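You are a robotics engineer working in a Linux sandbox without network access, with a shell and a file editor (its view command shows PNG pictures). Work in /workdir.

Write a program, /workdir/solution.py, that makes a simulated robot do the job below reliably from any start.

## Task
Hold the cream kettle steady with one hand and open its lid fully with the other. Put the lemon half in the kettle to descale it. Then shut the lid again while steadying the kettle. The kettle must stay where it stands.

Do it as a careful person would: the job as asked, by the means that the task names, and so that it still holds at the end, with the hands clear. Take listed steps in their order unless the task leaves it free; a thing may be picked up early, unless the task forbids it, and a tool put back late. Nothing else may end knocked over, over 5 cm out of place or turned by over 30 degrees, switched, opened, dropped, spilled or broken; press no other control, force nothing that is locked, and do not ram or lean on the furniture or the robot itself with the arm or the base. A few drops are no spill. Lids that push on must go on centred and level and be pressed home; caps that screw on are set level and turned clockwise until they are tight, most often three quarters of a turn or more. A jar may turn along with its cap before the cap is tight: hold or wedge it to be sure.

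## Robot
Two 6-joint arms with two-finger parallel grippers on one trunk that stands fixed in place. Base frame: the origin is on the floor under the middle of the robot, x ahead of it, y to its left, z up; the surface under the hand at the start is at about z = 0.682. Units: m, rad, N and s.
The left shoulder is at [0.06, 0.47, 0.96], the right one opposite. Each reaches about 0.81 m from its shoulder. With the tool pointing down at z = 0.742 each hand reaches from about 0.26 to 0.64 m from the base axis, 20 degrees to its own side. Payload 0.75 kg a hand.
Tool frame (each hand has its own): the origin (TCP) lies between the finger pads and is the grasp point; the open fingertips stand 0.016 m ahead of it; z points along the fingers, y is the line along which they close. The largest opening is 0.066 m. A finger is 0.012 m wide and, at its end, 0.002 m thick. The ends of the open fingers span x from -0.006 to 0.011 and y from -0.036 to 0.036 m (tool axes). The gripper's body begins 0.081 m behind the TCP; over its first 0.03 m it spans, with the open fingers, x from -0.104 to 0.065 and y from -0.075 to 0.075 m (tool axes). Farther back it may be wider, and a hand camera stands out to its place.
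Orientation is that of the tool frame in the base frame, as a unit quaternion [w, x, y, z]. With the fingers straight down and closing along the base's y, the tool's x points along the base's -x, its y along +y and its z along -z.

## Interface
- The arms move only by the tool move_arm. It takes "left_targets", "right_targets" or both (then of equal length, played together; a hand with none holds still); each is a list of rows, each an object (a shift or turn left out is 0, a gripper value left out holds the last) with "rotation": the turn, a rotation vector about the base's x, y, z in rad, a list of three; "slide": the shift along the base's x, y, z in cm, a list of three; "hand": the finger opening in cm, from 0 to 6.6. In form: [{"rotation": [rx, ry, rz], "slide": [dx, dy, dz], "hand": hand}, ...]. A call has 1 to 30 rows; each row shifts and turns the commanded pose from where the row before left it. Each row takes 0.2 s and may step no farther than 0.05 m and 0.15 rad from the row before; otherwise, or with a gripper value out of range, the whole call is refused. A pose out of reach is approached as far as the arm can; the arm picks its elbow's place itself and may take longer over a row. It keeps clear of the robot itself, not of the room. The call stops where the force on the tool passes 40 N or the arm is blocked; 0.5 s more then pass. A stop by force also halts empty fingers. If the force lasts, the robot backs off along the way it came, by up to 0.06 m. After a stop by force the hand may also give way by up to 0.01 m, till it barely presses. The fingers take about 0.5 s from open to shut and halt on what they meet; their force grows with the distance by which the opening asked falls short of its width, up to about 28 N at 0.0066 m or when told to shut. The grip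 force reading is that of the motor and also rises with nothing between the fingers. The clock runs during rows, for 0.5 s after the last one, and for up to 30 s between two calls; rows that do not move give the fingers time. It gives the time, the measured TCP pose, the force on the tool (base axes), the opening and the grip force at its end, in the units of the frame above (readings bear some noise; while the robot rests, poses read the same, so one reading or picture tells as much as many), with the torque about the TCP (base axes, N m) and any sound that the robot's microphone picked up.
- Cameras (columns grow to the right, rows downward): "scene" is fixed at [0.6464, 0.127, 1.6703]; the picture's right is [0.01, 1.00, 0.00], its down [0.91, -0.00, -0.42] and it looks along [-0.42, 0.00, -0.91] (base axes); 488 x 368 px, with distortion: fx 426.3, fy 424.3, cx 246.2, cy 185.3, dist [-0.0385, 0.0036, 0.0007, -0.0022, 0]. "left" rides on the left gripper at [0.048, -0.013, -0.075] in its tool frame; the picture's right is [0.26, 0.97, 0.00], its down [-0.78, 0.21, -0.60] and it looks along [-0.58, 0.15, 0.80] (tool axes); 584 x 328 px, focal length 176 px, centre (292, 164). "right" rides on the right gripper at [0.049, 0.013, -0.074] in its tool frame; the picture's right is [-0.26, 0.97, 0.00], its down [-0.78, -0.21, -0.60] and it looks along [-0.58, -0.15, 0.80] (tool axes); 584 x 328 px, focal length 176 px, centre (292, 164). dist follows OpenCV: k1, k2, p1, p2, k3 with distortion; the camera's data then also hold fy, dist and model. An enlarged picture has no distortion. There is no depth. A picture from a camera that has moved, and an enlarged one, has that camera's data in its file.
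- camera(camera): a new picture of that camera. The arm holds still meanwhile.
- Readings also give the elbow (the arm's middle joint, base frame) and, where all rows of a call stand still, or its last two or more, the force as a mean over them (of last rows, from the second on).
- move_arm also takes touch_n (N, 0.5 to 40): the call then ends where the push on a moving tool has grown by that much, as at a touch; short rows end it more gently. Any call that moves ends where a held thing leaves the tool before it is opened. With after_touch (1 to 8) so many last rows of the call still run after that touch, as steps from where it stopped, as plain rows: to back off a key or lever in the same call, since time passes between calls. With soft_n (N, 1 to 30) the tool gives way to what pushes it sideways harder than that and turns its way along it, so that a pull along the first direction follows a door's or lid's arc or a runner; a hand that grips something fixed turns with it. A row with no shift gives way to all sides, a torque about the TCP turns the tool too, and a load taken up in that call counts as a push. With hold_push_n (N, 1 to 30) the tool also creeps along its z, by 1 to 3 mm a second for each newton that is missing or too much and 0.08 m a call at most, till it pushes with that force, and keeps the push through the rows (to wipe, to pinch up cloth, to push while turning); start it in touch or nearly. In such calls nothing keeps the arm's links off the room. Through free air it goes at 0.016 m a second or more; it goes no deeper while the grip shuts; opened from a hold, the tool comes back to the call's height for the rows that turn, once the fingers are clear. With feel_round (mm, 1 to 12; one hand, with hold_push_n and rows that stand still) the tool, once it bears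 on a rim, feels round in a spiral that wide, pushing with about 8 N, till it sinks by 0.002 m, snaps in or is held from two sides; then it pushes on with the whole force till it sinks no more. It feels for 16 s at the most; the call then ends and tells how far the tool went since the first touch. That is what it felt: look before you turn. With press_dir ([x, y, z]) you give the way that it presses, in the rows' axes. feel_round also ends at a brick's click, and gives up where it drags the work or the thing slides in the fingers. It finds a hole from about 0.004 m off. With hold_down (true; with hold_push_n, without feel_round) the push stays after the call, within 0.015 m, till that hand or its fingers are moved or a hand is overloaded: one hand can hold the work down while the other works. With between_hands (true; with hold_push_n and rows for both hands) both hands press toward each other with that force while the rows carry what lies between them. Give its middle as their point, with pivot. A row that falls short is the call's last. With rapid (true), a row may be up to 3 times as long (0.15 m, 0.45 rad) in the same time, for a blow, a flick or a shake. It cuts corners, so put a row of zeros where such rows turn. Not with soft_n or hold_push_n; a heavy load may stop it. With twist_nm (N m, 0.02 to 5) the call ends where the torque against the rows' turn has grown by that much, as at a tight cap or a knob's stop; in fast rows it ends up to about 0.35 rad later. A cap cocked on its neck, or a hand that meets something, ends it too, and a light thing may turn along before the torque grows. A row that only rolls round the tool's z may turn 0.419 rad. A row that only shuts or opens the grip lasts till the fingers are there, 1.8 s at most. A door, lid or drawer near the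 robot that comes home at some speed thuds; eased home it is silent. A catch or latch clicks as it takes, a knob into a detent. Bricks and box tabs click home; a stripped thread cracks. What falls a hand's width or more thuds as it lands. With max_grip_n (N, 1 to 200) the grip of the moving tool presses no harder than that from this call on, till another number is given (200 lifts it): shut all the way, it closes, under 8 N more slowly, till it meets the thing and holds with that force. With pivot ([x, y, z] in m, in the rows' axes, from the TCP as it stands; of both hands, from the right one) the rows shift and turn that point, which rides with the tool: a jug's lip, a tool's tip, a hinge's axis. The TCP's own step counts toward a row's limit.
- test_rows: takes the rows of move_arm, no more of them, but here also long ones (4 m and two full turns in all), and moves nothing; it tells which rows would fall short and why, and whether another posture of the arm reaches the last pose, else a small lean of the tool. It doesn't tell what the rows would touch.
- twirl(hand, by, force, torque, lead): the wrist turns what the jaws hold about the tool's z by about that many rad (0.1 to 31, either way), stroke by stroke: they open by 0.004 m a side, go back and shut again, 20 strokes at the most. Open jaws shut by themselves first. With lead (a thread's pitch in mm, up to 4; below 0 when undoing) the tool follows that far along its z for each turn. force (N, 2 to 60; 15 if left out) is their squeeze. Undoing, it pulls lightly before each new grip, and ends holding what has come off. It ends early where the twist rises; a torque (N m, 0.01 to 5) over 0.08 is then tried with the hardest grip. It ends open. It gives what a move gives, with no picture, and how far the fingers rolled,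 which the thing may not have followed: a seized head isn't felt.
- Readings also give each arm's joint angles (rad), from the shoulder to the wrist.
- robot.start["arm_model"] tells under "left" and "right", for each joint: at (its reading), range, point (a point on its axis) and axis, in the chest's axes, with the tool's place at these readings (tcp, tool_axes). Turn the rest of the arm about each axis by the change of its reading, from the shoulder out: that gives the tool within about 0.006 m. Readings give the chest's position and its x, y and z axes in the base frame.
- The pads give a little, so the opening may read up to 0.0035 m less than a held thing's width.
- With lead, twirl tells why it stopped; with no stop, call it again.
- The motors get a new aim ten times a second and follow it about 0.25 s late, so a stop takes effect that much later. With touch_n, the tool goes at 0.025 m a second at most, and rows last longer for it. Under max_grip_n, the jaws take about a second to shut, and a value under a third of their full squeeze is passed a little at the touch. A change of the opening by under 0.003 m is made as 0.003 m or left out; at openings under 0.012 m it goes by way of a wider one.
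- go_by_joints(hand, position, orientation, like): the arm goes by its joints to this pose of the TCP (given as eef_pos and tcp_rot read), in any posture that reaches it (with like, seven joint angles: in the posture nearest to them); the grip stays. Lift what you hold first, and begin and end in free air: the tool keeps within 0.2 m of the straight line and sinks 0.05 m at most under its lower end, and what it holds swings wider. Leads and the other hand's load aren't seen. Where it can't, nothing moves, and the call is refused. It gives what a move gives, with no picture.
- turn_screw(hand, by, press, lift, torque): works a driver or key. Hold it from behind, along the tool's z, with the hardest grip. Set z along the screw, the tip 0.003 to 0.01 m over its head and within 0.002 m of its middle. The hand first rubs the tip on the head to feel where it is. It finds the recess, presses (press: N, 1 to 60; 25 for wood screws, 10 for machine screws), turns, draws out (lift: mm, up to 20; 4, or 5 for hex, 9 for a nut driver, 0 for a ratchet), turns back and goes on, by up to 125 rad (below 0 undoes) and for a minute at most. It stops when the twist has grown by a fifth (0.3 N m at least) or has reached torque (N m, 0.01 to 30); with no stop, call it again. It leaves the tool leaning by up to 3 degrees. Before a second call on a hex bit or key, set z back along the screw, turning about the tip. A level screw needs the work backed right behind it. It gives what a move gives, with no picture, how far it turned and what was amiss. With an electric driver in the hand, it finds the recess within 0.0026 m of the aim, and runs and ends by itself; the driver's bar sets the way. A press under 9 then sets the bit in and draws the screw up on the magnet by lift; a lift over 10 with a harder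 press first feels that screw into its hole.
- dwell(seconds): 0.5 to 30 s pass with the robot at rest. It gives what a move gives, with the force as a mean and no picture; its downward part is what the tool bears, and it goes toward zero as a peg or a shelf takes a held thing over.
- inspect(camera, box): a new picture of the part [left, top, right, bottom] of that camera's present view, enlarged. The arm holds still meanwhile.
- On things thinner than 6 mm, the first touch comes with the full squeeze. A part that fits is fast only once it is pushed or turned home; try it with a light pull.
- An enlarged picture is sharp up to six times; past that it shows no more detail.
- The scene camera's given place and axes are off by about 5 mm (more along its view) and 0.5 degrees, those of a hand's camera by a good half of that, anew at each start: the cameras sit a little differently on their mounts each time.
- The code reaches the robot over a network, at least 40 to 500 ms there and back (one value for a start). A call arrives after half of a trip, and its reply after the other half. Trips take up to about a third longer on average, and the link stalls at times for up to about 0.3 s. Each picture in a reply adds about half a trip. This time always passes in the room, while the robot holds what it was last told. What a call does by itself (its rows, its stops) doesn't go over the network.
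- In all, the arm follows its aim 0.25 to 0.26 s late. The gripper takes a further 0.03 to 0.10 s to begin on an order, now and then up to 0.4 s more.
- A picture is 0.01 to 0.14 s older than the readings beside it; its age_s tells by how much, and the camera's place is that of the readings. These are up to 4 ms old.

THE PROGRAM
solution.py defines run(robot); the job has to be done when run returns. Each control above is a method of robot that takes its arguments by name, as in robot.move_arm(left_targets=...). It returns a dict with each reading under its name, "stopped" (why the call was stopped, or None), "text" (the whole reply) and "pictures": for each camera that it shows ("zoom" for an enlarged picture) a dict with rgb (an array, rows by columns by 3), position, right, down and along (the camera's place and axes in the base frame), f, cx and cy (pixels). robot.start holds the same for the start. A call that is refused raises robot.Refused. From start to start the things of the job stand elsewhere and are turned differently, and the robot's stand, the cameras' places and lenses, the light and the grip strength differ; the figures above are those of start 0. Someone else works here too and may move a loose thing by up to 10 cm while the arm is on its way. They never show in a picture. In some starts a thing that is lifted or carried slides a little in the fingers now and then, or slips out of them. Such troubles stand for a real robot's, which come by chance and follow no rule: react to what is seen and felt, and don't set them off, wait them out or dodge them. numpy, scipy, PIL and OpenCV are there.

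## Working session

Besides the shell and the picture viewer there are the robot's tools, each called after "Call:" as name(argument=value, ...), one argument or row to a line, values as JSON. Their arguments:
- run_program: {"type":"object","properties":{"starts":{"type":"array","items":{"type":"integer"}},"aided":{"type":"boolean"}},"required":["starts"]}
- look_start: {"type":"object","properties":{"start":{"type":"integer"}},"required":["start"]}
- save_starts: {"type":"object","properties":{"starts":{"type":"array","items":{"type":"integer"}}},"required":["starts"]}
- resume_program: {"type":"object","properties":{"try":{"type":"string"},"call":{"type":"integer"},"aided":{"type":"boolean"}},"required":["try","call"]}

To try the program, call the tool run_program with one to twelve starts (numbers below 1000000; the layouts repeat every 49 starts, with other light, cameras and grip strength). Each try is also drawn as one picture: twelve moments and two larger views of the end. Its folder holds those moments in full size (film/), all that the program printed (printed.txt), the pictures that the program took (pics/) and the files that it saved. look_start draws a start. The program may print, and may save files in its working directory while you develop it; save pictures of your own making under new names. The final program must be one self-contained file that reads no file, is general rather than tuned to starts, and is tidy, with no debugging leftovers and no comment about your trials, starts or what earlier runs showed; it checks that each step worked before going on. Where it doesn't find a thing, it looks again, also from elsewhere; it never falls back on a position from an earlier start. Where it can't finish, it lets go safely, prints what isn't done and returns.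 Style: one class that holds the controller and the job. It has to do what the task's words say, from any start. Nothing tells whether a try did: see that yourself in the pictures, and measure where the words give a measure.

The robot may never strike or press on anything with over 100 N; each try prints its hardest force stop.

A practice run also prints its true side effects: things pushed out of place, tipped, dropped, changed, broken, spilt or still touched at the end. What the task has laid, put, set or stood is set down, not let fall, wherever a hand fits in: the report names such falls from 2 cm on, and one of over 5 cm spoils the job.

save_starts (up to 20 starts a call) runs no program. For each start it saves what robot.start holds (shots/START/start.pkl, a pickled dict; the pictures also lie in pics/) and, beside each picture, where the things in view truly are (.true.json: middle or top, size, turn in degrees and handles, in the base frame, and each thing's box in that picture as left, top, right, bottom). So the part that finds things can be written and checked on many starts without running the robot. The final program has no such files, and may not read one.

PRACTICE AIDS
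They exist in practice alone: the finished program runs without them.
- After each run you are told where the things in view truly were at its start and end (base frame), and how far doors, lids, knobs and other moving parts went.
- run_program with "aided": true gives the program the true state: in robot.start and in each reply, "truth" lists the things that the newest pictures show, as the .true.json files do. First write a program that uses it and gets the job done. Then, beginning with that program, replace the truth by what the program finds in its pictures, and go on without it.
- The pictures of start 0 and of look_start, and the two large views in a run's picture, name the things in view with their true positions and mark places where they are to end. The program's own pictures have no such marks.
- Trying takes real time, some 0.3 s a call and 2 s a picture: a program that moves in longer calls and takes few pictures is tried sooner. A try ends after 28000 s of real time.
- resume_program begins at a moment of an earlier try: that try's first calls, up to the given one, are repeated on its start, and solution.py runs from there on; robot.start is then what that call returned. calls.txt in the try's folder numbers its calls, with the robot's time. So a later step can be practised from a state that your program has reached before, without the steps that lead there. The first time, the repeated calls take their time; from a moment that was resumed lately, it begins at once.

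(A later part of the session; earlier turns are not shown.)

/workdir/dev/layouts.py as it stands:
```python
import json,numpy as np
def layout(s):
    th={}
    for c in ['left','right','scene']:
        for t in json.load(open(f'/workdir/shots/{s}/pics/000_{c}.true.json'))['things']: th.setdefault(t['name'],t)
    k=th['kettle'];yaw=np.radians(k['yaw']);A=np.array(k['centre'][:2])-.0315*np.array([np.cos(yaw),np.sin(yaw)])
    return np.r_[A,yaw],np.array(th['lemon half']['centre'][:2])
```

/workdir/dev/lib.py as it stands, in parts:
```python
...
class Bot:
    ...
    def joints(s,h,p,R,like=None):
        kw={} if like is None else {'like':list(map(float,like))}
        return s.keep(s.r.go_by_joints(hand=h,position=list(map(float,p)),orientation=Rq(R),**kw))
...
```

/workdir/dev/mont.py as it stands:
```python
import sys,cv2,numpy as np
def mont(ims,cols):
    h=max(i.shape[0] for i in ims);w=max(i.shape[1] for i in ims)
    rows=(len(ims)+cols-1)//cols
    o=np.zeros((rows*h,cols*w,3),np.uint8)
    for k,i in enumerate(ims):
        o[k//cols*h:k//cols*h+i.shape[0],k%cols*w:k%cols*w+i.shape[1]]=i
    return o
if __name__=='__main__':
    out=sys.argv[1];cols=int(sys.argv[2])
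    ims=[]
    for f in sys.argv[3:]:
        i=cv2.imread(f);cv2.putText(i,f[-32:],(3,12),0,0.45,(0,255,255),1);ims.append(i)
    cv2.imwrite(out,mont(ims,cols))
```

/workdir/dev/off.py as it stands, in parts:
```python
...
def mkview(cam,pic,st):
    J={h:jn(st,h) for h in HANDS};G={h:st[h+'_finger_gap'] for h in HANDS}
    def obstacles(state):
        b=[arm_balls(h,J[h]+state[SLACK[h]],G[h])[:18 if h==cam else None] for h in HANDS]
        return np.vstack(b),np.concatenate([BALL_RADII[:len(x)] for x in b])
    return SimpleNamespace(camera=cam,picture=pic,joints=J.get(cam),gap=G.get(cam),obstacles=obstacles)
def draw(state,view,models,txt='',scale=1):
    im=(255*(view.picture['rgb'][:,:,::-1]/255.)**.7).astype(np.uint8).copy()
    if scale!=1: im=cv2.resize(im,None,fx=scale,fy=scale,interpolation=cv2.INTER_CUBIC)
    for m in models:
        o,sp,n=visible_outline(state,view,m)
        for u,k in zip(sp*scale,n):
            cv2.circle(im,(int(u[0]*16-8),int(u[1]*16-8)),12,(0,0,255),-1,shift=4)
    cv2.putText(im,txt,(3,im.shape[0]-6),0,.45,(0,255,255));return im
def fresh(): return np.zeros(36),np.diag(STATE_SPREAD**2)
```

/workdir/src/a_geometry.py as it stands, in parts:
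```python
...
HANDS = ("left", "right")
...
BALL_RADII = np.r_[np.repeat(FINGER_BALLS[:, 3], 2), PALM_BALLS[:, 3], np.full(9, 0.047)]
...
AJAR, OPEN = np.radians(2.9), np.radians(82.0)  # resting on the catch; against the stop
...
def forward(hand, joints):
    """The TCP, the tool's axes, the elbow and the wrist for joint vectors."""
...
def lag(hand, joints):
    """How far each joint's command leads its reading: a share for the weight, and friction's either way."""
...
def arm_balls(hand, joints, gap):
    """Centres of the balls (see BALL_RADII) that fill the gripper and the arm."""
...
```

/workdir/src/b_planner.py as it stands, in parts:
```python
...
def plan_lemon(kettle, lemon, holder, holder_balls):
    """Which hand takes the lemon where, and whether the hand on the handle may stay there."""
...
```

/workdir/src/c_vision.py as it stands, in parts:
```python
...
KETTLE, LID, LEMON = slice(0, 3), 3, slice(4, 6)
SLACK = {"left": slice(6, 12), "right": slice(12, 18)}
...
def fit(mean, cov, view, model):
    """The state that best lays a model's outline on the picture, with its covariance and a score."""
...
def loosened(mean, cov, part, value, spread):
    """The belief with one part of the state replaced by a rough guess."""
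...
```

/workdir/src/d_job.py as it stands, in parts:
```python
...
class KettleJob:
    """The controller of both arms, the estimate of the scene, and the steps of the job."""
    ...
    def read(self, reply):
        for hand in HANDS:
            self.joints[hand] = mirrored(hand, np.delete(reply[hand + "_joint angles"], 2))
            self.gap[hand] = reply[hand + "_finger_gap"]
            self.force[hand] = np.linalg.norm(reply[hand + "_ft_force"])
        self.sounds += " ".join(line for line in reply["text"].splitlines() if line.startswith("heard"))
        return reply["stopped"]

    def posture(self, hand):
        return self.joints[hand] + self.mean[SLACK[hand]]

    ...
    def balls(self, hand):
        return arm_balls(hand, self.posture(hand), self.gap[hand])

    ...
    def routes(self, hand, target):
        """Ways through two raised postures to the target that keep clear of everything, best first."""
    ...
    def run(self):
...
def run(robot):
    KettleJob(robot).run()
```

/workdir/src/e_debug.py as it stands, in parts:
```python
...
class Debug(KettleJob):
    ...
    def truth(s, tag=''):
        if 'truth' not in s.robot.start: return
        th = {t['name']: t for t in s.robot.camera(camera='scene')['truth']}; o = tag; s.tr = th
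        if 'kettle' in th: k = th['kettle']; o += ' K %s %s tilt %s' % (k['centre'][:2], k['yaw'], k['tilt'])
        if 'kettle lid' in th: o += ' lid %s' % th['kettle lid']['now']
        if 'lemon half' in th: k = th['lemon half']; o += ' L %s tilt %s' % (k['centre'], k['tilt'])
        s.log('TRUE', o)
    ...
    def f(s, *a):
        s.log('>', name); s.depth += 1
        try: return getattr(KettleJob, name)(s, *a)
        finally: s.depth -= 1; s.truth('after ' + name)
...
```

```bash
cd /workdir && ls runs | tail -30; ls runs/019_start1 | head -80 | tr '\n' ' '; grep -n "" runs/019_start1/printed.txt | sed -n 20,90p | cut -c1-200
```

```text
004_start0
005_start36
006_start11
006_start24
006_start29
007_start29
008_start18
009_start24
009_start26
010_start30
011_start30
012_start29
012_start30
013_start30
014_start30
015_start30
016_start30
017_start30
018_start0
018_start6
018_start7
019_start0
019_start1
019_start30
019_start4
019_start6
019_start7
019_start8
019_start9
calls.txt film film.png pics printed.txt rec.pkl solution.py v01.jpg v02.jpg v03.jpg v04.jpg v05.jpg v06.jpg v07.jpg v08.jpg v09.jpg v10.jpg v11.jpg v12.jpg v13.jpg v14.jpg v15.jpg v16.jpg v17.jpg v18.jpg v19.jpg v20.jpg v21.jpg v22.jpg v23.jpg v24.jpg v25.jpg v26.jpg v27.jpg v28.jpg v29.jpg v30.jpg v31.jpg v32.jpg v33.jpg v34.jpg v35.jpg v36.jpg v37.jpg views.pkl 20:   31    gap r 0.048 -> 0.048 0.1
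21:   34    see 10 right 0.55 n139 s5 ok lw0.53 K [0.44  0.081 0.067] lid -1.2 L [0. 0.] [ -7.  -2.  13.  39. -14. -27.]
22:   37    move r err [-0.2 -0.2  0.3] calls 1 F20 strain 0.6
23:   37    see 11 right 0.51 n130 s2 ok lw0.51 K [0.441 0.082 0.06 ] lid -0.9 L [0. 0.] [ -1.  -3.  14.  42. -23. -26.]
24:   40    move r err [0.6 1.2 0.3] calls 1 F22 strain 0.5
25:   41    gap r 0.0 -> 0.0216 29.0
26:   41   TRUE after grip_knob K [0.473, 0.083] 2.0 tilt 0 lid -0.0 L [0.399, -0.261, 0.695] tilt 0
27:   41   > free_catch
28:   43    lean r [0.3 0.  3. ] moved [-0.9  0.6 -1.2] F15 gap 0.0214
29:   44    lean r [0.6 0.  6. ] moved [-0.4  2.4  2.5] F18 gap 0.0194
30:   45    lean l [-2.4  0.  -7.4] moved [-0.7 -0.9 -0.9] F23 gap 0.0239
31:   47    !! stopped in row 4 (right hand): the held thing left the tool; the commanded pose is now the measured one [] {'left': 4, 'right': 1}
32:   47    lean r [0.9 0.  9. ] moved [ 9.6  2.7 40.6] F1 gap 0.0
33:   47   TRUE after free_catch K [0.472, 0.083] 1.0 tilt 0 lid 2.9 L [0.399, -0.261, 0.695] tilt 0
34:   47  TRUE after open_lid K [0.472, 0.083] 1.0 tilt 0 lid 2.9 L [0.399, -0.261, 0.695] tilt 0
35:Setback while trying to open the lid: the lid's catch did not give
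36:   47  > recover
37:   51   gap r 0.044 -> 0.0442 0.1
38:   56   move r err [-1.  -0.1 15.8] calls 2 F6 strain 15.5
39:   62   gap l 0.044 -> 0.0453 3.5
40:   64   !! stopped in row 5 (left hand): the force on the tool passed its limit at 40 N (the readings are from after the stop); the commanded pose is now the measured one [] {'left': 10, 'right': 5
41:   64  TRUE after recover K [0.493, 0.091] 6.0 tilt 0 lid 2.9 L [0.399, -0.261, 0.695] tilt 0
42:Setback while trying to open the lid: the left arm was stopped
43:   64  > recover
44:   67   move l err [ 3.5 -2.4 16. ] calls 1 F22 strain 5.6
45:   74   see 12 scene 0.50 n314 s1 ok lw0.46 K [0.462 0.093 0.196] lid -0.9 L [0. 0.] 
46:   74   see 13 scene 0.53 n314 s0 ok lw0.47 K [0.462 0.092 0.198] lid -0.6 L [0. 0.] 
47:   74  TRUE after recover K [0.494, 0.1] 11.0 tilt 0 lid 2.9 L [0.399, -0.261, 0.695] tilt 0
48:   74  > open_lid
49:   74   > hold_kettle
50:   74    plan left 1.9 {'at': 8.0, 'azimuth': 82.5, 'elevation': 36.0, 'flip': -1.0, 'roll': 0.0, 'shy': -0.003}
51:   85    see 14 left 0.38 n243 s1 ok lw0.29 K [0.462 0.092 0.198] lid -0.5 L [0. 0.] [ 16.   6.  -9. -63.   6.   0.]
52:   88    move l err [0.2 0.2 0.3] calls 1 F22 strain 1.4
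53:   88    see 15 left 0.36 n228 s5 ok lw0.23 K [0.463 0.092 0.198] lid 0.3 L [0. 0.] [ 13.   7. -12. -59.   8.   1.]
54:   90    move l err [ 0.5 -0.7 -0.1] calls 1 F22 strain 0.4
55:   91    gap l 0.0 -> 0.0252 29.9
56:   93    lean l [-1.5  0.  -5. ] moved [-0.3 -0.8  0.8] F13 gap 0.0242
57:   93   TRUE after hold_kettle K [0.495, 0.1] 11.0 tilt 0 lid 2.9 L [0.399, -0.261, 0.695] tilt 0
58:   93   > grip_knob
59:   94    gap r 0.048 -> 0.0482 0.0
60:   98    see 16 right 0.50 n88 s5 ok lw0.43 K [0.462 0.093 0.206] lid -0.0 L [0. 0.] [ -0.   0.   2.  32. -30.  -6.]
61:  101    move r err [-1.3 -0.5  0.2] calls 1 F20 strain 1.5
62:  101    see 17 right 0.43 n80 s1 ok lw0.32 K [0.463 0.093 0.211] lid -0.2 L [0. 0.] [ -0.  -1.   3.  34. -27.  -5.]
63:  103    move r err [-1.4  1.1  1.6] calls 1 F23 strain 2.4
64:  104    gap r 0.0 -> 0.0225 28.5
65:  104   TRUE after grip_knob K [0.494, 0.1] 10.0 tilt 0 lid 2.8 L [0.399, -0.261, 0.695] tilt 0
66:  104   > free_catch
67:  106    lean r [0.3 0.  3. ] moved [2.4 0.  5.6] F13 gap 0.0225
68:  107    lean l [-1.5  0.  -5. ] moved [-0.7 -1.   0.8] F16 gap 0.0237
69:  107   TRUE after free_catch K [0.494, 0.1] 10.0 tilt 0 lid 8.3 L [0.399, -0.261, 0.695] tilt 0
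70:  109   follow r err [-1.   1.   1.1] F13 strain [-0.1 -0.1 -2.5]
71:  109   TRUE  K [0.494, 0.1] 10.0 tilt 0 lid 6.7 L [0.399, -0.261, 0.695] tilt 0
72:  111   gap r 0.044 -> 0.0445 0.0
73:  114   move r err [-1.4 -0.5  1.4] calls 1 F21 strain 0.8
74:  114   > get_under_lid
75:  114    plan right 7.4 {'pitch': 38.0, 'skew': 24.0, 'last_pitch': 30.0, 'veer': 0.0, 'roll': 30.0, 'lever': 0.055, 'aside': 0.0, 'gap': 0.058, 'flip': 1.0}
76:  116    gap r 0.066 -> 0.0655 0.1
77:  123    see 18 right 0.51 n161 s6 ok lw0.45 K [0.462 0.093 0.207] lid 1.7 L [0. 0.] [ -2.  -7.   7.  35. -36.  -1.]
78:  126    move r err [-0.6  0.2  1.2] calls 1 F18 strain 1.3
79:  126    see 19 right 0.49 n140 s3 ok lw0.45 K [0.462 0.094 0.202] lid 1.9 L [0. 0.] [ -1.  -7.   6.  31. -37.   8.]
80:  128    move r err [-0.1  0.5  0.2] calls 1 F18 strain 0.6
81:  128    see 20 right 0.48 n124 s2 ok lw0.44 K [0.463 0.095 0.2  ] lid 2.1 L [0. 0.] [ -1.  -7.   6.  28. -37.  13.]
82:  129    move r err [ 0.6 -0.7  1.2] calls 1 F19 strain 0.8
83:  131    follow r err [-0.9  1.2  5.3] F20 strain [ 0.4 -0.4 -5.4]
84:  131    TRUE  K [0.494, 0.1] 10.0 tilt 0 lid 2.9 L [0.399, -0.261, 0.695] tilt 0
85:  131   TRUE after get_under_lid K [0.494, 0.1] 10.0 tilt 0 lid 2.9 L [0.399, -0.261, 0.695] tilt 0
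86:  131   > lift_with_finger
87:  134    follow r err [ 0.5 -0.4  1. ] F7 strain [ 0.4 -0.1  0.4]
88:  134    TRUE  K [0.494, 0.1] 10.0 tilt 0 lid 26.2 L [0.399, -0.261, 0.695] tilt 0
89:  138    follow r err [ 0.4 -1.  -0.8] F23 strain [-0.   0.3  0.5]
90:  138    TRUE  K [0.494, 0.1] 10.0 tilt 0 lid 81.9 L [0.399, -0.261, 0.695] tilt 0
```

```bash
cd /workdir && for s in 0 6 7 30 1 4 8 9; do echo == $s; grep -nE "pick_lemon|plan (left|right).*elevation.*flip': -?1.0\}|gap [lr] 0.0 -> 0.0[3-6]|thud|left the tool|slipped|after drop_lemon|gap [lr] 0.06 " runs/019_start$s/printed.txt | cut -c1-220; done
```

```text
== 0
43:   81  > pick_lemon
52:   94   gap r 0.0 -> 0.049 5.5
53:   94  TRUE after pick_lemon K [0.423, 0.136] -147.0 tilt 0 lid 81.8 L [0.466, -0.032, 0.695] tilt 0
63:  110  > pick_lemon
64:  110   plan left 1.1 {'azimuth': 160.0, 'elevation': 57.0, 'flip': 1.0}
72:  124   gap l 0.0 -> 0.0481 4.9
73:  124  TRUE after pick_lemon K [0.423, 0.136] -147.0 tilt 0 lid 81.8 L [0.365, -0.034, 0.695] tilt 0
85:  139   gap l 0.06 -> 0.06 0.0
88:  144  TRUE after drop_lemon K [0.423, 0.136] -147.0 tilt 0 lid 81.8 L [0.458, 0.164, 0.709] tilt 0
== 6
44:   94  > pick_lemon
52:  106   gap r 0.0 -> 0.05 4.9
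53:  106  TRUE after pick_lemon K [0.472, 0.19] -91.0 tilt 0 lid 81.8 L [0.429, -0.087, 0.695] tilt 0
56:  110   !! stopped in row 8 (right hand): the held thing left the tool; the commanded pose is now the measured one [] {'left': 1, 'right': 12}
69:  119  > pick_lemon
70:  119   plan left 3.1 {'azimuth': 100.0, 'elevation': 57.0, 'flip': 1.0}
77:  137   gap l 0.0 -> 0.0485 4.5
78:  137  TRUE after pick_lemon K [0.472, 0.19] -91.0 tilt 0 lid 81.8 L [0.39, -0.074, 0.695] tilt 0
82:  141   !! stopped (left hand): the held thing left the tool; the commanded pose is now the measured one [] {'left': 9, 'right': 5}
83:  141  TRUE after drop_lemon K [0.472, 0.19] -91.0 tilt 0 lid 81.8 L [0.398, -0.076, 0.695] tilt 0
84:Setback while trying to put the lemon half in the kettle: the left arm was stopped on its way: stopped (left hand): the held thing left the tool; the commanded pose is now the measured one
95:  154  > pick_lemon
96:  154   plan left 5.9 {'azimuth': 140.0, 'elevation': 44.0, 'flip': 1.0}
104:  177   gap l 0.0 -> 0.0452 6.4
105:  177  TRUE after pick_lemon K [0.472, 0.19] -91.0 tilt 0 lid 81.8 L [0.424, -0.076, 0.695] tilt 0
107:  180   !! stopped in row 5 (left hand): the held thing left the tool; the commanded pose is now the measured one [] {'left': 1, 'right': 1}
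108:  180  TRUE after drop_lemon K [0.472, 0.19] -91.0 tilt 0 lid 81.8 L [0.421, -0.072, 0.695] tilt 0
== 7
43:   69  > pick_lemon
44:   69   plan right 0.0 {'azimuth': 230.0, 'elevation': 85.0, 'flip': 1.0}
52:   83   gap r 0.0 -> 0.0507 4.5
53:   83  TRUE after pick_lemon K [0.376, 0.118] 173.0 tilt 0 lid 81.8 L [0.342, -0.122, 0.695] tilt 0
57:   88  TRUE after drop_lemon K [0.376, 0.118] 173.0 tilt 0 lid 81.8 L [0.371, -0.089, 0.943] tilt 22
67:   98  > pick_lemon
68:   98   plan right 0.0 {'azimuth': 230.0, 'elevation': 85.0, 'flip': 1.0}
75:  119   gap r 0.0 -> 0.0498 10.5
76:  119  TRUE after pick_lemon K [0.376, 0.118] 173.0 tilt 0 lid 81.8 L [0.342, -0.12, 0.695] tilt 1
80:  125   !! stopped (right hand): the held thing left the tool; the commanded pose is now the measured one ['heard: thud'] {'left': 5, 'right': 7}
81:  125  TRUE after drop_lemon K [0.376, 0.118] 173.0 tilt 0 lid 81.8 L [0.429, -0.092, 0.695] tilt 0
82:Setback while trying to put the lemon half in the kettle: the right arm was stopped on its way: stopped (right hand): the held thing left the tool; the commanded pose is now the measured one
91:  135  > pick_lemon
92:  135   plan right 0.2 {'azimuth': 210.0, 'elevation': 75.0, 'flip': 1.0}
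99:  154   gap r 0.0 -> 0.0494 6.6
100:  154  TRUE after pick_lemon K [0.376, 0.118] 173.0 tilt 0 lid 81.8 L [0.43, -0.091, 0.695] tilt 0
102:  157   !! stopped in row 5 (right hand): the held thing left the tool; the commanded pose is now the measured one [] {'left': 2, 'right': 3}
103:  157  TRUE after drop_lemon K [0.376, 0.118] 173.0 tilt 0 lid 81.8 L [0.429, -0.089, 0.695] tilt 0
115:  166  > pick_lemon
116:  166   plan right 0.1 {'azimuth': 250.0, 'elevation': 75.0, 'flip': 1.0}
124:  185   gap r 0.0 -> 0.0495 10.3
125:  185  TRUE after pick_lemon K [0.376, 0.118] 173.0 tilt 0 lid 81.8 L [0.416, -0.091, 0.695] tilt 0
129:  192  TRUE after drop_lemon K [0.376, 0.118] 173.0 tilt 0 lid 81.8 L [0.514, -0.074, 1.025] tilt 48
131:  194  !! stopped (right hand): the held thing left the tool; the commanded pose is now the measured one ['heard: thud'] {'left': 1, 'right': 18}
132:The right hand is not clear: the right arm was stopped on its way: stopped (right hand): the held thing left the tool; the commanded pose is now the measured one
== 30
58:   73  > pick_lemon
59:   73   plan right 0.0 {'azimuth': 230.0, 'elevation': 85.0, 'flip': 1.0}
66:   85   gap r 0.0 -> 0.05 7.4
67:   85  TRUE after pick_lemon K [0.351, 0.117] 97.0 tilt 0 lid 81.8 L [0.341, -0.103, 0.695] tilt 0
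71:   90   !! stopped (right hand): the held thing left the tool; the commanded pose is now the measured one ['heard: thud'] {'left': 2, 'right': 10}
72:   90  TRUE after drop_lemon K [0.351, 0.117] 97.0 tilt 0 lid 81.8 L [0.423, 0.0, 0.695] tilt 0
73:Setback while trying to put the lemon half in the kettle: the right arm was stopped on its way: stopped (right hand): the held thing left the tool; the commanded pose is now the measured one
84:  111  > pick_lemon
85:  111   plan right 1.6 {'azimuth': 270.0, 'elevation': 50.0, 'flip': 1.0}
92:  128   gap r 0.0 -> 0.0477 3.9
93:  128  TRUE after pick_lemon K [0.353, 0.117] 96.0 tilt 0 lid 81.8 L [0.425, 0.0, 0.695] tilt 0
95:  132   !! stopped in row 10 (right hand): the held thing left the tool; the commanded pose is now the measured one [] {'left': 4, 'right': 1}
96:  132  TRUE after drop_lemon K [0.353, 0.117] 96.0 tilt 0 lid 81.8 L [0.423, 0.0, 0.695] tilt 0
108:  143  > pick_lemon
109:  143   plan right 0.9 {'azimuth': 270.0, 'elevation': 57.0, 'flip': 1.0}
117:  161   gap r 0.0 -> 0.0478 4.7
118:  161  TRUE after pick_lemon K [0.353, 0.117] 96.0 tilt 0 lid 81.8 L [0.418, -0.009, 0.695] tilt 0
130:  174   gap r 0.06 -> 0.0598 0.1
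133:  179  TRUE after drop_lemon K [0.353, 0.117] 96.0 tilt 0 lid 81.8 L [0.357, 0.078, 0.709] tilt 0
== 1
31:   47    !! stopped in row 4 (right hand): the held thing left the tool; the commanded pose is now the measured one [] {'left': 4, 'right': 1}
96:  149  > pick_lemon
97:  149   plan right 0.0 {'azimuth': 280.0, 'elevation': 85.0, 'flip': 1.0}
104:  161   gap r 0.0 -> 0.0492 7.9
105:  161  TRUE after pick_lemon K [0.494, 0.1] 10.0 tilt 0 lid 81.8 L [0.4, -0.261, 0.695] tilt 0
109:  168  TRUE after drop_lemon K [0.494, 0.1] 10.0 tilt 0 lid 81.8 L [0.509, -0.094, 0.981] tilt 56
121:  191  > pick_lemon
122:  191   plan right 0.0 {'azimuth': 280.0, 'elevation': 85.0, 'flip': 1.0}
129:  207   gap r 0.0 -> 0.0501 4.1
130:  207  TRUE after pick_lemon K [0.494, 0.1] 10.0 tilt 0 lid 81.8 L [0.401, -0.261, 0.695] tilt 0
134:  212  TRUE after drop_lemon K [0.494, 0.1] 10.0 tilt 0 lid 81.8 L [0.503, -0.098, 0.866] tilt 45
144:  225  > pick_lemon
145:  225   plan right 0.0 {'azimuth': 150.0, 'elevation': 85.0, 'flip': 1.0}
152:  240   gap r 0.0 -> 0.0503 4.8
153:  240  TRUE after pick_lemon K [0.494, 0.1] 10.0 tilt 0 lid 81.8 L [0.403, -0.259, 0.695] tilt 0
157:  243  TRUE after drop_lemon K [0.494, 0.1] 10.0 tilt 0 lid 81.8 L [0.402, -0.26, 0.755] tilt 0
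== 4
69:  100  > pick_lemon
70:  100   plan left 2.9 {'azimuth': 150.0, 'elevation': 50.0, 'flip': 1.0}
77:  122   gap l 0.0 -> 0.0483 5.4
78:  122  TRUE after pick_lemon K [0.434, 0.16] -54.0 tilt 0 lid 81.8 L [0.42, -0.054, 0.695] tilt 0
90:  141   gap l 0.06 -> 0.0597 0.0
93:  148  TRUE after drop_lemon K [0.434, 0.16] -54.0 tilt 0 lid 81.8 L [0.407, 0.198, 0.709] tilt 0
== 8
60:   84  > pick_lemon
61:   84   plan right 0.4 {'azimuth': 260.0, 'elevation': 65.0, 'flip': 1.0}
68:   98   gap r 0.0 -> 0.0479 10.7
69:   98  TRUE after pick_lemon K [0.377, 0.126] 22.0 tilt 0 lid 81.8 L [0.437, -0.062, 0.695] tilt 0
81:  114   gap r 0.06 -> 0.0598 0.0
84:  120  TRUE after drop_lemon K [0.377, 0.126] 22.0 tilt 0 lid 81.8 L [0.344, 0.113, 0.709] tilt 0
== 9
65:  100  > pick_lemon
71:  108  TRUE after pick_lemon K [0.556, 0.129] -77.0 tilt 0 lid 81.9 L [0.427, -0.181, 0.695] tilt 0
74:  114  > pick_lemon
82:  126   gap r 0.0 -> 0.05 7.1
83:  126  TRUE after pick_lemon K [0.556, 0.129] -77.0 tilt 0 lid 81.9 L [0.429, -0.181, 0.695] tilt 0
93:  143  > pick_lemon
94:  143   plan left 0.5 {'azimuth': 90.0, 'elevation': 65.0, 'flip': 1.0}
101:  156   gap l 0.0 -> 0.0484 6.1
102:  156  TRUE after pick_lemon K [0.556, 0.129] -77.0 tilt 0 lid 81.9 L [0.373, 0.001, 0.695] tilt 0
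114:  170   gap l 0.06 -> 0.0604 0.1
117:  176  TRUE after drop_lemon K [0.556, 0.129] -77.0 tilt 0 lid 81.8 L [0.546, 0.171, 0.709] tilt 0
```

```bash
cd /workdir && cat > dev/recs.py <<'E'
import sys;sys.path.insert(0,'/workdir/dev')
from off import *
R=pickle.load(open(f'/workdir/runs/{sys.argv[1]}/rec.pkl','rb'))
t0,t1=float(sys.argv[2]),float(sys.argv[3])
for r in R:
    if t0<=r['t']<=t1:
        s='%.1f %s'%(r['t'],str(r['ctx'])[:22].ljust(22))
        for h in HANDS:
            sag,play=lag(h,r['q'][h])
            s+=' %s p%s lead%s F%.0f'%(h[0],np.round(forward(h,r['q'][h])[0]*1e3).astype(int),np.round((r['aim'][h]-r['q'][h]-sag)*1e3).astype(int)[[0,1,2,4]],r['f'][h])
        print(s,'STOP' if r['st'] else '')
E
python dev/recs.py 019_start1 40 90; echo; python dev/recs.py 019_start6 104 125; grep -n "" runs/019_start1/calls.txt | sed -n 30,50p | cut -c1-250
```

```text
40.7                        l p[523  76 851] lead[-8 45 14  2] F15 r p[427  79 907] lead[ 3 18  0  1] F13 
42.6 ('drive', 'right', 0.0 l p[523  76 851] lead[-8 45 14  2] F16 r p[426  79 905] lead[  0 -38 -13   1] F15 
44.1 ('drive', 'right', 0.0 l p[522  75 853] lead[-6 47 14  1] F15 r p[426  81 909] lead[-10 -50 -14  -4] F18 
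45.3 ('drive', 'left', 0.00 l p[522  75 851] lead[-10  55  19  -9] F23 r p[426  81 909] lead[-10 -50 -14  -4] F17 
47.2 ('drive', 'right', 0.0 l p[521  75 853] lead[-10  55  22   1] F4 r p[436  82 947] lead[ -1 -19  -5  -2] F1 STOP
50.3 ('drive', 'right', 0.0 l p[521  75 852] lead[-10  54  22   1] F2 r p[425  80 923] lead[ 1 51  0  3] F4 
51.4                        l p[521  75 852] lead[-10  54  22   1] F3 r p[425  79 919] lead[ 1 47  0  3] F9 
54.8 ('drive', 'right', 0.0 l p[521  75 852] lead[-10  54  22   1] F2 r p[420   1 981] lead[-5  6 13  3] F21 
55.9 ('drive', 'right', 0.0 l p[521  75 853] lead[-10  54  22   3] F1 r p[419   0 979] lead[-3 46 11 -4] F6 
57.8 ('swing', 'right', 0)  l p[521  76 853] lead[-12  54  22   3] F2 r p[ 398 -215 1065] lead[ -4 -17   9   5] F17 
59.4 ('swing', 'right', 0)  l p[521  76 853] lead[-12  54  22   3] F3 r p[ 299 -458 1104] lead[  1 -12  10   5] F13 
61.0 ('drive', 'left', 0.00 l p[530  73 861] lead[-4 23 17  1] F26 r p[ 298 -460 1103] lead[  1 -11   8   4] F11 
62.1                        l p[535  75 864] lead[-10  23  22  -1] F10 r p[ 298 -460 1103] lead[  0 -11   6   4] F10 
63.5 ('drive', 'left', 0.01 l p[539  89 863] lead[ 127 -181  187 -104] F10 r p[ 298 -460 1103] lead[  0 -11   6   5] F5 STOP
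66.8 ('drive', 'left', 0.01 l p[537 170 913] lead[ 7  1 23 -7] F22 r p[ 298 -460 1102] lead[ -2 -11   5   5] F5 
68.2 ('swing', 'left', 0)   l p[ 535  170 1017] lead[  0 -24   0   2] F7 r p[ 298 -460 1102] lead[ -2 -11   5   5] F4 
70.1 ('swing', 'left', 0)   l p[ 620  303 1170] lead[  1 -23  13   9] F19 r p[ 298 -460 1102] lead[ -2 -11   5   5] F4 
71.9 ('swing', 'left', 0)   l p[ 519  462 1167] lead[  3 -17   6   8] F16 r p[ 298 -460 1102] lead[ -2 -11   3   5] F4 
73.7 ('swing', 'left', 0)   l p[ 300  459 1100] lead[  4 -12   8   8] F13 r p[ 298 -460 1102] lead[ -2 -11   3   5] F3 
80.7 ('swing', 'left', 0)   l p[ 516  469 1169] lead[ -2  15 -10  -9] F14 r p[ 298 -460 1102] lead[-2 -9  3  7] F3 
82.5 ('swing', 'left', 0)   l p[ 610  296 1151] lead[-2 17 -9 -3] F16 r p[ 298 -460 1102] lead[-2 -9  3  7] F2 
84.2 ('swing', 'left', 0)   l p[513 187 963] lead[ -1  23 -14 -12] F19 r p[ 298 -460 1102] lead[-2 -9  3  7] F2 
85.3 ('swing', 'left', 0)   l p[542 181 904] lead[  1  24 -13  -3] F20 r p[ 298 -460 1102] lead[-2 -9  3  7] F2 
87.7 ('drive', 'left', 0.01 l p[544 136 872] lead[-3 23 -5  6] F22 r p[ 298 -460 1102] lead[-2 -9  3  7] F1 
89.7 ('drive', 'left', 0.01 l p[547 107 852] lead[-2 20 -4  5] F22 r p[ 298 -460 1102] lead[-2 -9  3  7] F1 

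105.6                        l p[ 294  452 1099] lead[  3 -13   8   2] F1 r p[435 -83 705] lead[ 2 15  4 -2] F12 
107.0 ('drive', 'right', 0.0 l p[ 294  452 1099] lead[  3 -13   8   2] F1 r p[434 -82 717] lead[ -2 -23   8   5] F20 
109.7 ('drive', 'right', 0.0 l p[ 294  452 1099] lead[  3 -13   8   2] F1 r p[400 -36 715] lead[ 87  53 -88  32] F12 STOP
112.3 ('drive', 'right', 0.0 l p[ 294  452 1099] lead[  3 -13   8   2] F2 r p[441 -80 718] lead[-1 43 12 -3] F7 
113.6                        l p[ 294  452 1099] lead[  3 -13   8   2] F1 r p[441 -81 717] lead[ 0 43 10 -3] F6 
116.0 ('drive', 'right', 0.0 l p[ 294  452 1099] lead[  3 -13   8   2] F1 r p[ 436 -105  814] lead[-5 -5 27  4] F18 
117.7 ('swing', 'right', 0)  l p[ 294  452 1099] lead[  3 -13   8   2] F2 r p[ 430 -280  999] lead[ -2 -17   9   6] F15 
119.2 ('swing', 'right', 0)  l p[ 294  452 1099] lead[  3 -13   8   2] F1 r p[ 302 -442 1099] lead[  0 -10   6   9] F12 
30:30 44.1 s move_arm
31:31 45.3 s move_arm
32:32 47.2 s move_arm
33:33 47.3 s camera
34:34 47.5 s camera
35:35 50.3 s move_arm
36:36 51.4 s move_arm
37:37 54.8 s move_arm
38:38 55.9 s move_arm
39:39 57.8 s go_by_joints
40:40 59.4 s go_by_joints
41:41 61.0 s move_arm
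42:42 62.1 s move_arm
43:43 63.5 s move_arm
44:44 63.7 s camera
45:45 66.8 s move_arm
46:46 68.2 s go_by_joints
47:47 70.1 s go_by_joints
48:48 71.9 s go_by_joints
49:49 73.7 s go_by_joints
50:50 73.8 s camera
```

```bash
cd /workdir && cat > dev/views.py <<'E'
import sys,glob;sys.path.insert(0,'/workdir/dev')
from off import *
def load(run):
    out=[]
    for v in pickle.load(open(f'/workdir/runs/{run}/views.pkl','rb')):
        pic=dict(v['picture']);pic['rgb']=cv2.imdecode(pic['rgb'],1)
        J,G,cam,car=v['joints'],v['gaps'],v['camera'],v['carrier']
        def obstacles(state,J=J,G=G,cam=cam,car=car):
            b=[arm_balls(h,J[h]+state[SLACK[h]],G[h])[:18 if h==cam else None] for h in HANDS]
            r=[BALL_RADII[:len(x)] for x in b]
            if car: b.append([forward(car,J[car]+state[SLACK[car]])[0]]);r.append([.03])
            return np.vstack(b),np.concatenate(r)
        out.append(SimpleNamespace(n=v['n'],run=run,camera=cam,picture=pic,joints=J.get(cam),gap=G.get(cam),obstacles=obstacles,mean=v['mean'],cov=v['cov'],truth=v['truth'],J=J,G=G,carrier=car,zoom=cam=='scene' and 'dist' not in pic))
    return out
E
cat > dev/t_open.py <<'E'
from views import *
ims=[]
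for r in sorted(glob.glob('/workdir/runs/019_*')):
    for v in load(r.split('/')[-1]):
        if not v.zoom or not v.truth or 'kettle lid' not in v.truth: continue
        cov=v.cov.copy();cov[[0,1,2],[0,1,2]]+=np.square([.001,.001,.015])
        up=fit(*loosened(v.mean,cov,LID,OPEN,.02),v,kettle_outline);sh=fit(*loosened(v.mean,cov,LID,.03,.02),v,kettle_outline)
        t=v.truth['kettle lid']['now']
        s='%s v%d true %.0f up %.2f n%d sh %.2f n%d'%(v.run[4:],v.n,t,up.lid_weights.mean(),up.lid_weights.size,sh.lid_weights.mean(),sh.lid_weights.size)
        print(s,v.picture['rgb'].shape)
        if t>60 and up.lid_weights.mean()<.36: ims.append(cv2.resize(draw(up.mean,v,[kettle_outline],s),(400,400)))
for i,m in enumerate(ims): cv2.imwrite(f'/tmp/o{i}.png',m)
print(len(ims))
E
cd dev && python t_open.py
```

```text
start0 v12 true 82 up 0.50 n78 sh 0.33 n85 (372, 488, 3)
start0 v26 true 82 up 0.50 n78 sh 0.35 n85 (372, 488, 3)
start1 v13 true 3 up 0.02 n86 sh 0.49 n85 (372, 488, 3)
start1 v21 true 82 up 0.40 n86 sh 0.36 n85 (372, 488, 3)
start1 v27 true 82 up 0.38 n86 sh 0.33 n85 (372, 488, 3)
start1 v33 true 82 up 0.39 n86 sh 0.32 n85 (372, 488, 3)
start30 v15 true 82 up 0.44 n88 sh 0.33 n83 (372, 488, 3)
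start30 v21 true 82 up 0.43 n89 sh 0.29 n83 (372, 488, 3)
start30 v27 true 82 up 0.43 n89 sh 0.27 n83 (372, 488, 3)
start30 v37 true 82 up 0.45 n89 sh 0.29 n83 (372, 488, 3)
start30 v40 true 3 up 0.04 n89 sh 0.43 n83 (372, 488, 3)
start4 v15 true 82 up 0.30 n85 sh 0.41 n83 (372, 488, 3)
start4 v17 true 82 up 0.33 n86 sh 0.40 n83 (372, 488, 3)
start4 v27 true 82 up 0.31 n85 sh 0.40 n83 (372, 488, 3)
start4 v30 true 3 up 0.08 n86 sh 0.55 n83 (372, 488, 3)
start6 v12 true 82 up 0.39 n84 sh 0.34 n83 (372, 488, 3)
start6 v19 true 82 up 0.43 n84 sh 0.34 n83 (372, 488, 3)
start6 v25 true 82 up 0.43 n84 sh 0.34 n83 (372, 488, 3)
start7 v12 true 82 up 0.41 n80 sh 0.38 n83 (372, 488, 3)
start7 v18 true 82 up 0.40 n80 sh 0.34 n83 (372, 488, 3)
start7 v24 true 82 up 0.40 n82 sh 0.34 n83 (372, 488, 3)
start7 v30 true 82 up 0.39 n80 sh 0.34 n83 (372, 488, 3)
start8 v15 true 82 up 0.43 n80 sh 0.53 n84 (372, 488, 3)
start8 v23 true 82 up 0.42 n80 sh 0.54 n84 (372, 488, 3)
start8 v26 true 3 up 0.08 n78 sh 0.58 n84 (372, 488, 3)
start9 v15 true 82 up 0.30 n84 sh 0.49 n84 (372, 488, 3)
start9 v33 true 82 up 0.30 n84 sh 0.47 n84 (372, 488, 3)
start9 v37 true 82 up 0.35 n84 sh 0.49 n84 (372, 488, 3)
start9 v40 true 82 up 0.28 n81 sh 0.48 n84 (372, 488, 3)
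start9 v44 true 82 up 0.35 n84 sh 0.50 n84 (372, 488, 3)
start9 v47 true 82 up 0.30 n84 sh 0.49 n84 (372, 488, 3)
start9 v50 true 3 up 0.08 n84 sh 0.56 n84 (372, 488, 3)
9
```

```bash
cd /workdir/dev && cat layouts.py; cat t_scene.py | head -30; cat > t_open2.py <<'E'
from views import *
res=[]
for s in range(49):
    st=pickle.load(open(f'/workdir/shots/{s}/start.pkl','rb'));k=layout(s)[0]
    v=mkview('scene',st['pictures']['scene'],st)
    m,c=loosened(*fresh(),KETTLE,k,[.005,.005,.05]);f=fit(m,c,v,kettle_outline)
    up=fit(*loosened(f.mean,f.cov,LID,OPEN,.02),v,kettle_outline)
    res.append((round(float(up.lid_weights.mean()),2),up.lid_weights.size,s))
print(sorted(res)[::-1][:15])
E
python t_open2.py
```

```text
import json,numpy as np
def layout(s):
    th={}
    for c in ['left','right','scene']:
        for t in json.load(open(f'/workdir/shots/{s}/pics/000_{c}.true.json'))['things']: th.setdefault(t['name'],t)
    k=th['kettle'];yaw=np.radians(k['yaw']);A=np.array(k['centre'][:2])-.0315*np.array([np.cos(yaw),np.sin(yaw)])
    return np.r_[A,yaw],np.array(th['lemon half']['centre'][:2])
from off import *
for s in (range(49) if len(sys.argv)<2 else map(int,sys.argv[1:])):
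    st=pickle.load(open(f'/workdir/shots/{s}/start.pkl','rb'));k,l=layout(s);m,c=fresh();o=f'{s}:'
    t=time.time();v=mkview('scene',st['pictures']['scene'],st);f=search_kettle(m,c,v)
    if f.score: e=f.mean[:3]-k;o+=' K %.2f n%d %.0f %.0f %.0f'%(f.score,f.count,e[0]*1e3,e[1]*1e3,np.degrees((e[2]+np.pi)%(2*np.pi)-np.pi));m,c=f.mean,f.cov
    f=search_lemon(m,c,v)
    if f.score: e=f.mean[LEMON]-l;o+=' L %.2f %.0f %.0f'%(f.score,e[0]*1e3,e[1]*1e3)
    for h in HANDS:
        f=fit(m,c,mkview(h,st['pictures'][h],st),finger_outline);o+=' F %.2f'%f.score
    print(o,end=' | ' if s%2==0 else '\n',flush=True)
print(time.time()-t)
[(0.12, 72, 47), (0.12, 72, 32), (0.11, 65, 25), (0.1, 84, 41), (0.1, 66, 44), (0.1, 63, 17), (0.09, 86, 35), (0.09, 74, 24), (0.08, 89, 48), (0.08, 87, 43), (0.08, 83, 36), (0.08, 82, 34), (0.08, 82, 16), (0.08, 78, 46), (0.08, 76, 27)]
```

```bash
cd /workdir && sed -n 96,125p runs/019_start1/printed.txt | cut -c1-200; python dev/recs.py 019_start1 161 190; python dev/recs.py 019_start7 83 97; sed -n 54,58p runs/019_start7/printed.txt | cut -c1-200
```

```text
  149  > pick_lemon
  149   plan right 0.0 {'azimuth': 280.0, 'elevation': 85.0, 'flip': 1.0}
  154   see 23 right 0.58 n63 s4 ok K [0.463 0.094 0.18 ] lid 82.0 L [ 0.403 -0.258] [ -3. -15.   9.  34. -35.   8.]
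  156   move r err [ 0.6 -0.2  1.4] calls 1 F14 strain 1.5
  156   see 24 right 0.58 n62 s0 ok K [0.463 0.094 0.18 ] lid 82.0 L [ 0.403 -0.258] [ -2. -13.   9.  33. -35.   9.]
  158   move r err [1.  1.3 1.5] calls 1 F14 strain 1.9
  158   see 25 right 0.53 n65 s2 ok K [0.464 0.094 0.18 ] lid 82.0 L [ 0.403 -0.259] [ -2.  -8.   9.  32. -36.   9.]
  159   move r err [0.6 0.3 0.4] calls 1 F14 strain 0.2
  161   gap r 0.0 -> 0.0492 7.9
  161  TRUE after pick_lemon K [0.494, 0.1] 10.0 tilt 0 lid 81.8 L [0.4, -0.261, 0.695] tilt 0
  161  > drop_lemon
  163   move r err [-0.2 -1.7 -0. ] calls 1 F18 strain 0.3
  163   plan right 2.5 {'azimuth': 200.0, 'elevation': 25.0, 'flip': 1.0, 'height': 0.012, 'ahead': 0.008, 'shy': 0.012, 'roll': 0.0}
  168  TRUE after drop_lemon K [0.494, 0.1] 10.0 tilt 0 lid 81.8 L [0.509, -0.094, 0.981] tilt 56
Setback while trying to put the lemon half in the kettle: no free way for the right arm
  168  > recover
  173   move r err [0.5 0.5 0.3] calls 1 F15 strain 1.1
  174   gap r 0.066 -> 0.0657 0.0
  176   move r err [-1.4 -1.1 -0.9] calls 1 F15 strain 1.0
  182   gap l 0.044 -> 0.0445 0.0
  184   move l err [ 0.3  1.  -0.4] calls 1 F21 strain 0.7
  191   see 26 scene 0.49 n307 s0 ok lw0.41 K [0.463 0.093 0.185] lid 82.0 L [ 0.403 -0.259] 
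  191   see 27 scene 0.54 n308 s1 ok lw0.38 K [0.463 0.094 0.177] lid 81.8 L [ 0.403 -0.259] 
  191  TRUE after recover K [0.494, 0.1] 10.0 tilt 0 lid 81.8 L [0.401, -0.261, 0.695] tilt 0
  191  see 28 scene 0.45 n60 s0 ok K [0.463 0.094 0.177] lid 82.0 L [ 0.404 -0.257] 
  191  > pick_lemon
  191   plan right 0.0 {'azimuth': 280.0, 'elevation': 85.0, 'flip': 1.0}
  200   see 29 right 0.58 n63 s3 ok K [0.464 0.094 0.177] lid 82.0 L [ 0.405 -0.257] [ -2. -12.   5.  34. -32.   8.]
  202   move r err [1.3 1.7 2.3] calls 1 F9 strain 2.4
  202   see 30 right 0.59 n62 s0 ok K [0.464 0.094 0.177] lid 82.0 L [ 0.405 -0.257] [ -2. -11.   5.  33. -33.   9.]
161.0                        l p[545 105 851] lead[-9 43 18 -4] F15 r p[ 399 -261  700] lead[-2 18 -5 -6] F14 
163.3 ('drive', 'right', 0.0 l p[545 105 851] lead[-9 43 18 -4] F14 r p[ 400 -263  760] lead[  0 -18   5   6] F18 
165.4 ('swing', 'right', 0)  l p[545 105 851] lead[-9 43 18 -4] F14 r p[498 -94 864] lead[  2 -23  -9  -5] F5 
168.0 ('swing', 'right', 0)  l p[545 105 851] lead[-9 43 18 -4] F15 r p[505 -88 981] lead[  0 -22   4   0] F11 
170.6 ('swing', 'right', 0)  l p[545 105 851] lead[-9 43 18 -4] F15 r p[ 400 -262  760] lead[-2 17 11 -1] F5 
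172.6 ('drive', 'right', 0.0 l p[545 105 851] lead[-9 43 18 -4] F14 r p[ 400 -261  700] lead[ 0 20 -7 -5] F15 
173.7                        l p[545 105 851] lead[-9 43 18 -4] F15 r p[ 402 -258  700] lead[ 0 19 -2 -4] F10 
176.3 ('drive', 'right', 0.0 l p[545 105 851] lead[-9 43 18 -4] F14 r p[ 402 -269  790] lead[ -3 -18   1  10] F15 
178.1 ('swing', 'right', 0)  l p[545 105 851] lead[-9 43 18 -4] F15 r p[ 397 -362  971] lead[ -2 -15   7   8] F16 
179.5 ('swing', 'right', 0)  l p[545 105 851] lead[-9 43 18 -4] F15 r p[ 296 -457 1099] lead[  0 -13   8   6] F13 
180.6 ('drive', 'left', 0.00 l p[546 105 851] lead[-3 22  8  8] F9 r p[ 295 -457 1099] lead[  2 -11   8   3] F13 
181.6                        l p[547 106 850] lead[-3 22  8  1] F7 r p[ 295 -457 1099] lead[  2 -11   6   3] F12 
184.5 ('drive', 'left', 0.01 l p[542 180 902] lead[  2 -21   6  -8] F21 r p[ 295 -457 1098] lead[ 2 -9  4  3] F9 
186.0 ('swing', 'left', 0)   l p[582 360 962] lead[  4 -20   8   0] F21 r p[ 295 -457 1098] lead[ 3 -9  4  3] F9 
187.8 ('swing', 'left', 0)   l p[ 635  429 1148] lead[ -1 -21  13   3] F19 r p[ 294 -458 1098] lead[ 3 -9  4  1] F8 
189.6 ('swing', 'left', 0)   l p[ 513  522 1166] lead[ -1 -18  10   1] F16 r p[ 294 -458 1098] lead[ 3 -7  3  1] F7 
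84.9 ('drive', 'right', 0.0 l p[ 294  452 1097] lead[ 5 -5  1 -1] F4 r p[ 347 -115  760] lead[  2 -21  13  -1] F17 
87.0 ('swing', 'right', 0)  l p[ 294  452 1097] lead[ 5 -5  1 -1] F4 r p[367 -92 854] lead[  0 -21   0  -2] F9 
88.4 ('swing', 'right', 0)  l p[ 294  452 1097] lead[ 5 -5  1 -1] F3 r p[374 -84 953] lead[  0 -20   2  -5] F8 
90.1 ('swing', 'right', 0)  l p[ 294  452 1097] lead[ 5 -5  1 -1] F4 r p[ 344 -114  760] lead[ 4 23  4  1] F7 
91.6 ('drive', 'right', 0.0 l p[ 294  452 1097] lead[ 5 -5  1 -1] F3 r p[ 345 -113  700] lead[ 1 21 -7 -3] F18 
92.6                        l p[ 294  452 1097] lead[ 5 -5  1 -1] F3 r p[ 348 -114  700] lead[ 6 19 -4 -3] F20 
95.0 ('drive', 'right', 0.0 l p[ 294  452 1097] lead[ 5 -5  1 -1] F3 r p[ 341 -119  789] lead[  1 -20   7   9] F18 
96.7 ('swing', 'right', 0)  l p[ 294  452 1097] lead[ 5 -3  1 -1] F3 r p[ 395 -284  979] lead[ -4 -15   7   9] F15 
   83  > drop_lemon
   85   move r err [ 2.1 -1.5  0.4] calls 1 F17 strain 1.5
   85   plan right 4.8 {'azimuth': 100.0, 'elevation': 25.0, 'flip': 1.0, 'height': 0.012, 'ahead': 0.018, 'shy': 0.012, 'roll': 0.0}
   88  TRUE after drop_lemon K [0.376, 0.118] 173.0 tilt 0 lid 81.8 L [0.371, -0.089, 0.943] tilt 22
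Setback while trying to put the lemon half in the kettle: no free way for the right arm
```

```bash
cd /workdir/dev && cat > job.py <<'E'
from views import *
exec(open('/workdir/src/d_job.py').read())
def mkjob(v,J=None):
    j=KettleJob.__new__(KettleJob);j.mean,j.cov=v.mean.copy(),v.cov.copy();j.joints=dict(J or v.J);j.gap=dict(v.G);j.aim=dict(j.joints);j.carrier=None;j.gripped_at={};j.near=set();return j
E
cat > t_route.py <<'E'
from job import *
for run,n,t in(('019_start1',25,163.3),('019_start7',16,84.9)):
    V=load(run);R=pickle.load(open(f'/workdir/runs/{run}/rec.pkl','rb'));r=min(R,key=lambda r:abs(r['t']-t))
    v=[v for v in V if v.n==n][0];j=mkjob(v,r['q']);j.gap['right']=.05
    p=plan_lemon(j.mean[KETTLE],j.mean[LEMON],'left' if run[-1]=='1' else None,j.balls('left'))
    print(p.pick.grip,p.drop.grip);print(j.posture('right'),p.drop.joints[0])
    rs=j.routes('right',p.drop.joints[0]);print(len(rs));print(rs[0]);print([r2['q']['right'] for r2 in R if t<r2['t']<t+5])
E
python t_route.py
```

```text
{'azimuth': np.float64(4.886921905584122), 'elevation': np.float64(1.4835298641951802), 'flip': np.int64(1)} {'azimuth': np.float64(3.490658503988659), 'elevation': np.float64(0.4363323129985824), 'flip': np.int64(1), 'height': np.float64(0.012), 'ahead': np.float64(0.008), 'shy': np.float64(0.012), 'roll': np.float64(0.0)}
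[ 0.513  0.521  1.91   0.127  0.681 -1.331] [ 1.212  0.487  1.606  1.599 -0.609 -1.274]
169
[[ 0.513  0.521  1.91   0.127  0.681 -1.331]
 [ 0.513  0.521  1.91   0.127  0.681 -1.331]
 [ 0.862  0.487  1.606  1.599 -0.609 -1.274]
 [ 1.212  0.487  1.606  1.599 -0.609 -1.274]]
[array([ 0.691,  0.517,  1.749,  0.817,  0.072, -1.293]), array([ 0.691,  0.319,  1.745,  0.799,  0.072, -1.276])]
{'azimuth': np.float64(4.014257279586958), 'elevation': np.float64(1.4835298641951802), 'flip': np.int64(1)} {'azimuth': np.float64(1.7453292519943295), 'elevation': np.float64(0.4363323129985824), 'flip': np.int64(1), 'height': np.float64(0.012), 'ahead': np.float64(0.018), 'shy': np.float64(0.012), 'roll': np.float64(0.0)}
[ 0.883  0.606  1.732 -0.006  0.711  0.007] [ 0.676  0.588  1.426 -1.778 -0.85   1.348]
169
[[ 0.883  0.606  1.732 -0.006  0.711  0.007]
 [ 0.883  0.606  1.732 -0.006  0.711  0.007]
 [ 0.676  0.588  1.426 -1.778 -0.85   1.348]
 [ 0.676  0.588  1.426 -1.778 -0.85   1.348]]
[array([ 0.878,  0.417,  1.735,  0.04 ,  0.688, -0.007]), array([ 0.878,  0.218,  1.733,  0.042,  0.693, -0.007])]
```

```bash
cd /workdir/dev && cat > t_in.py <<'E'
from views import *
ims=[]
for run,ns in(('019_start0',[26]),('019_start30',[37]),('019_start4',[27]),('019_start8',[23]),('019_start9',[33]),('019_start7',[12])):
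    for v in load(run):
        if v.n in ns: ims.append(draw(v.mean,v,[],run))
cv2.imwrite('/tmp/m.png',np.vstack([np.hstack(ims[:3]),np.hstack(ims[3:])]))
E
python t_in.py
```

```text
(no output)
```

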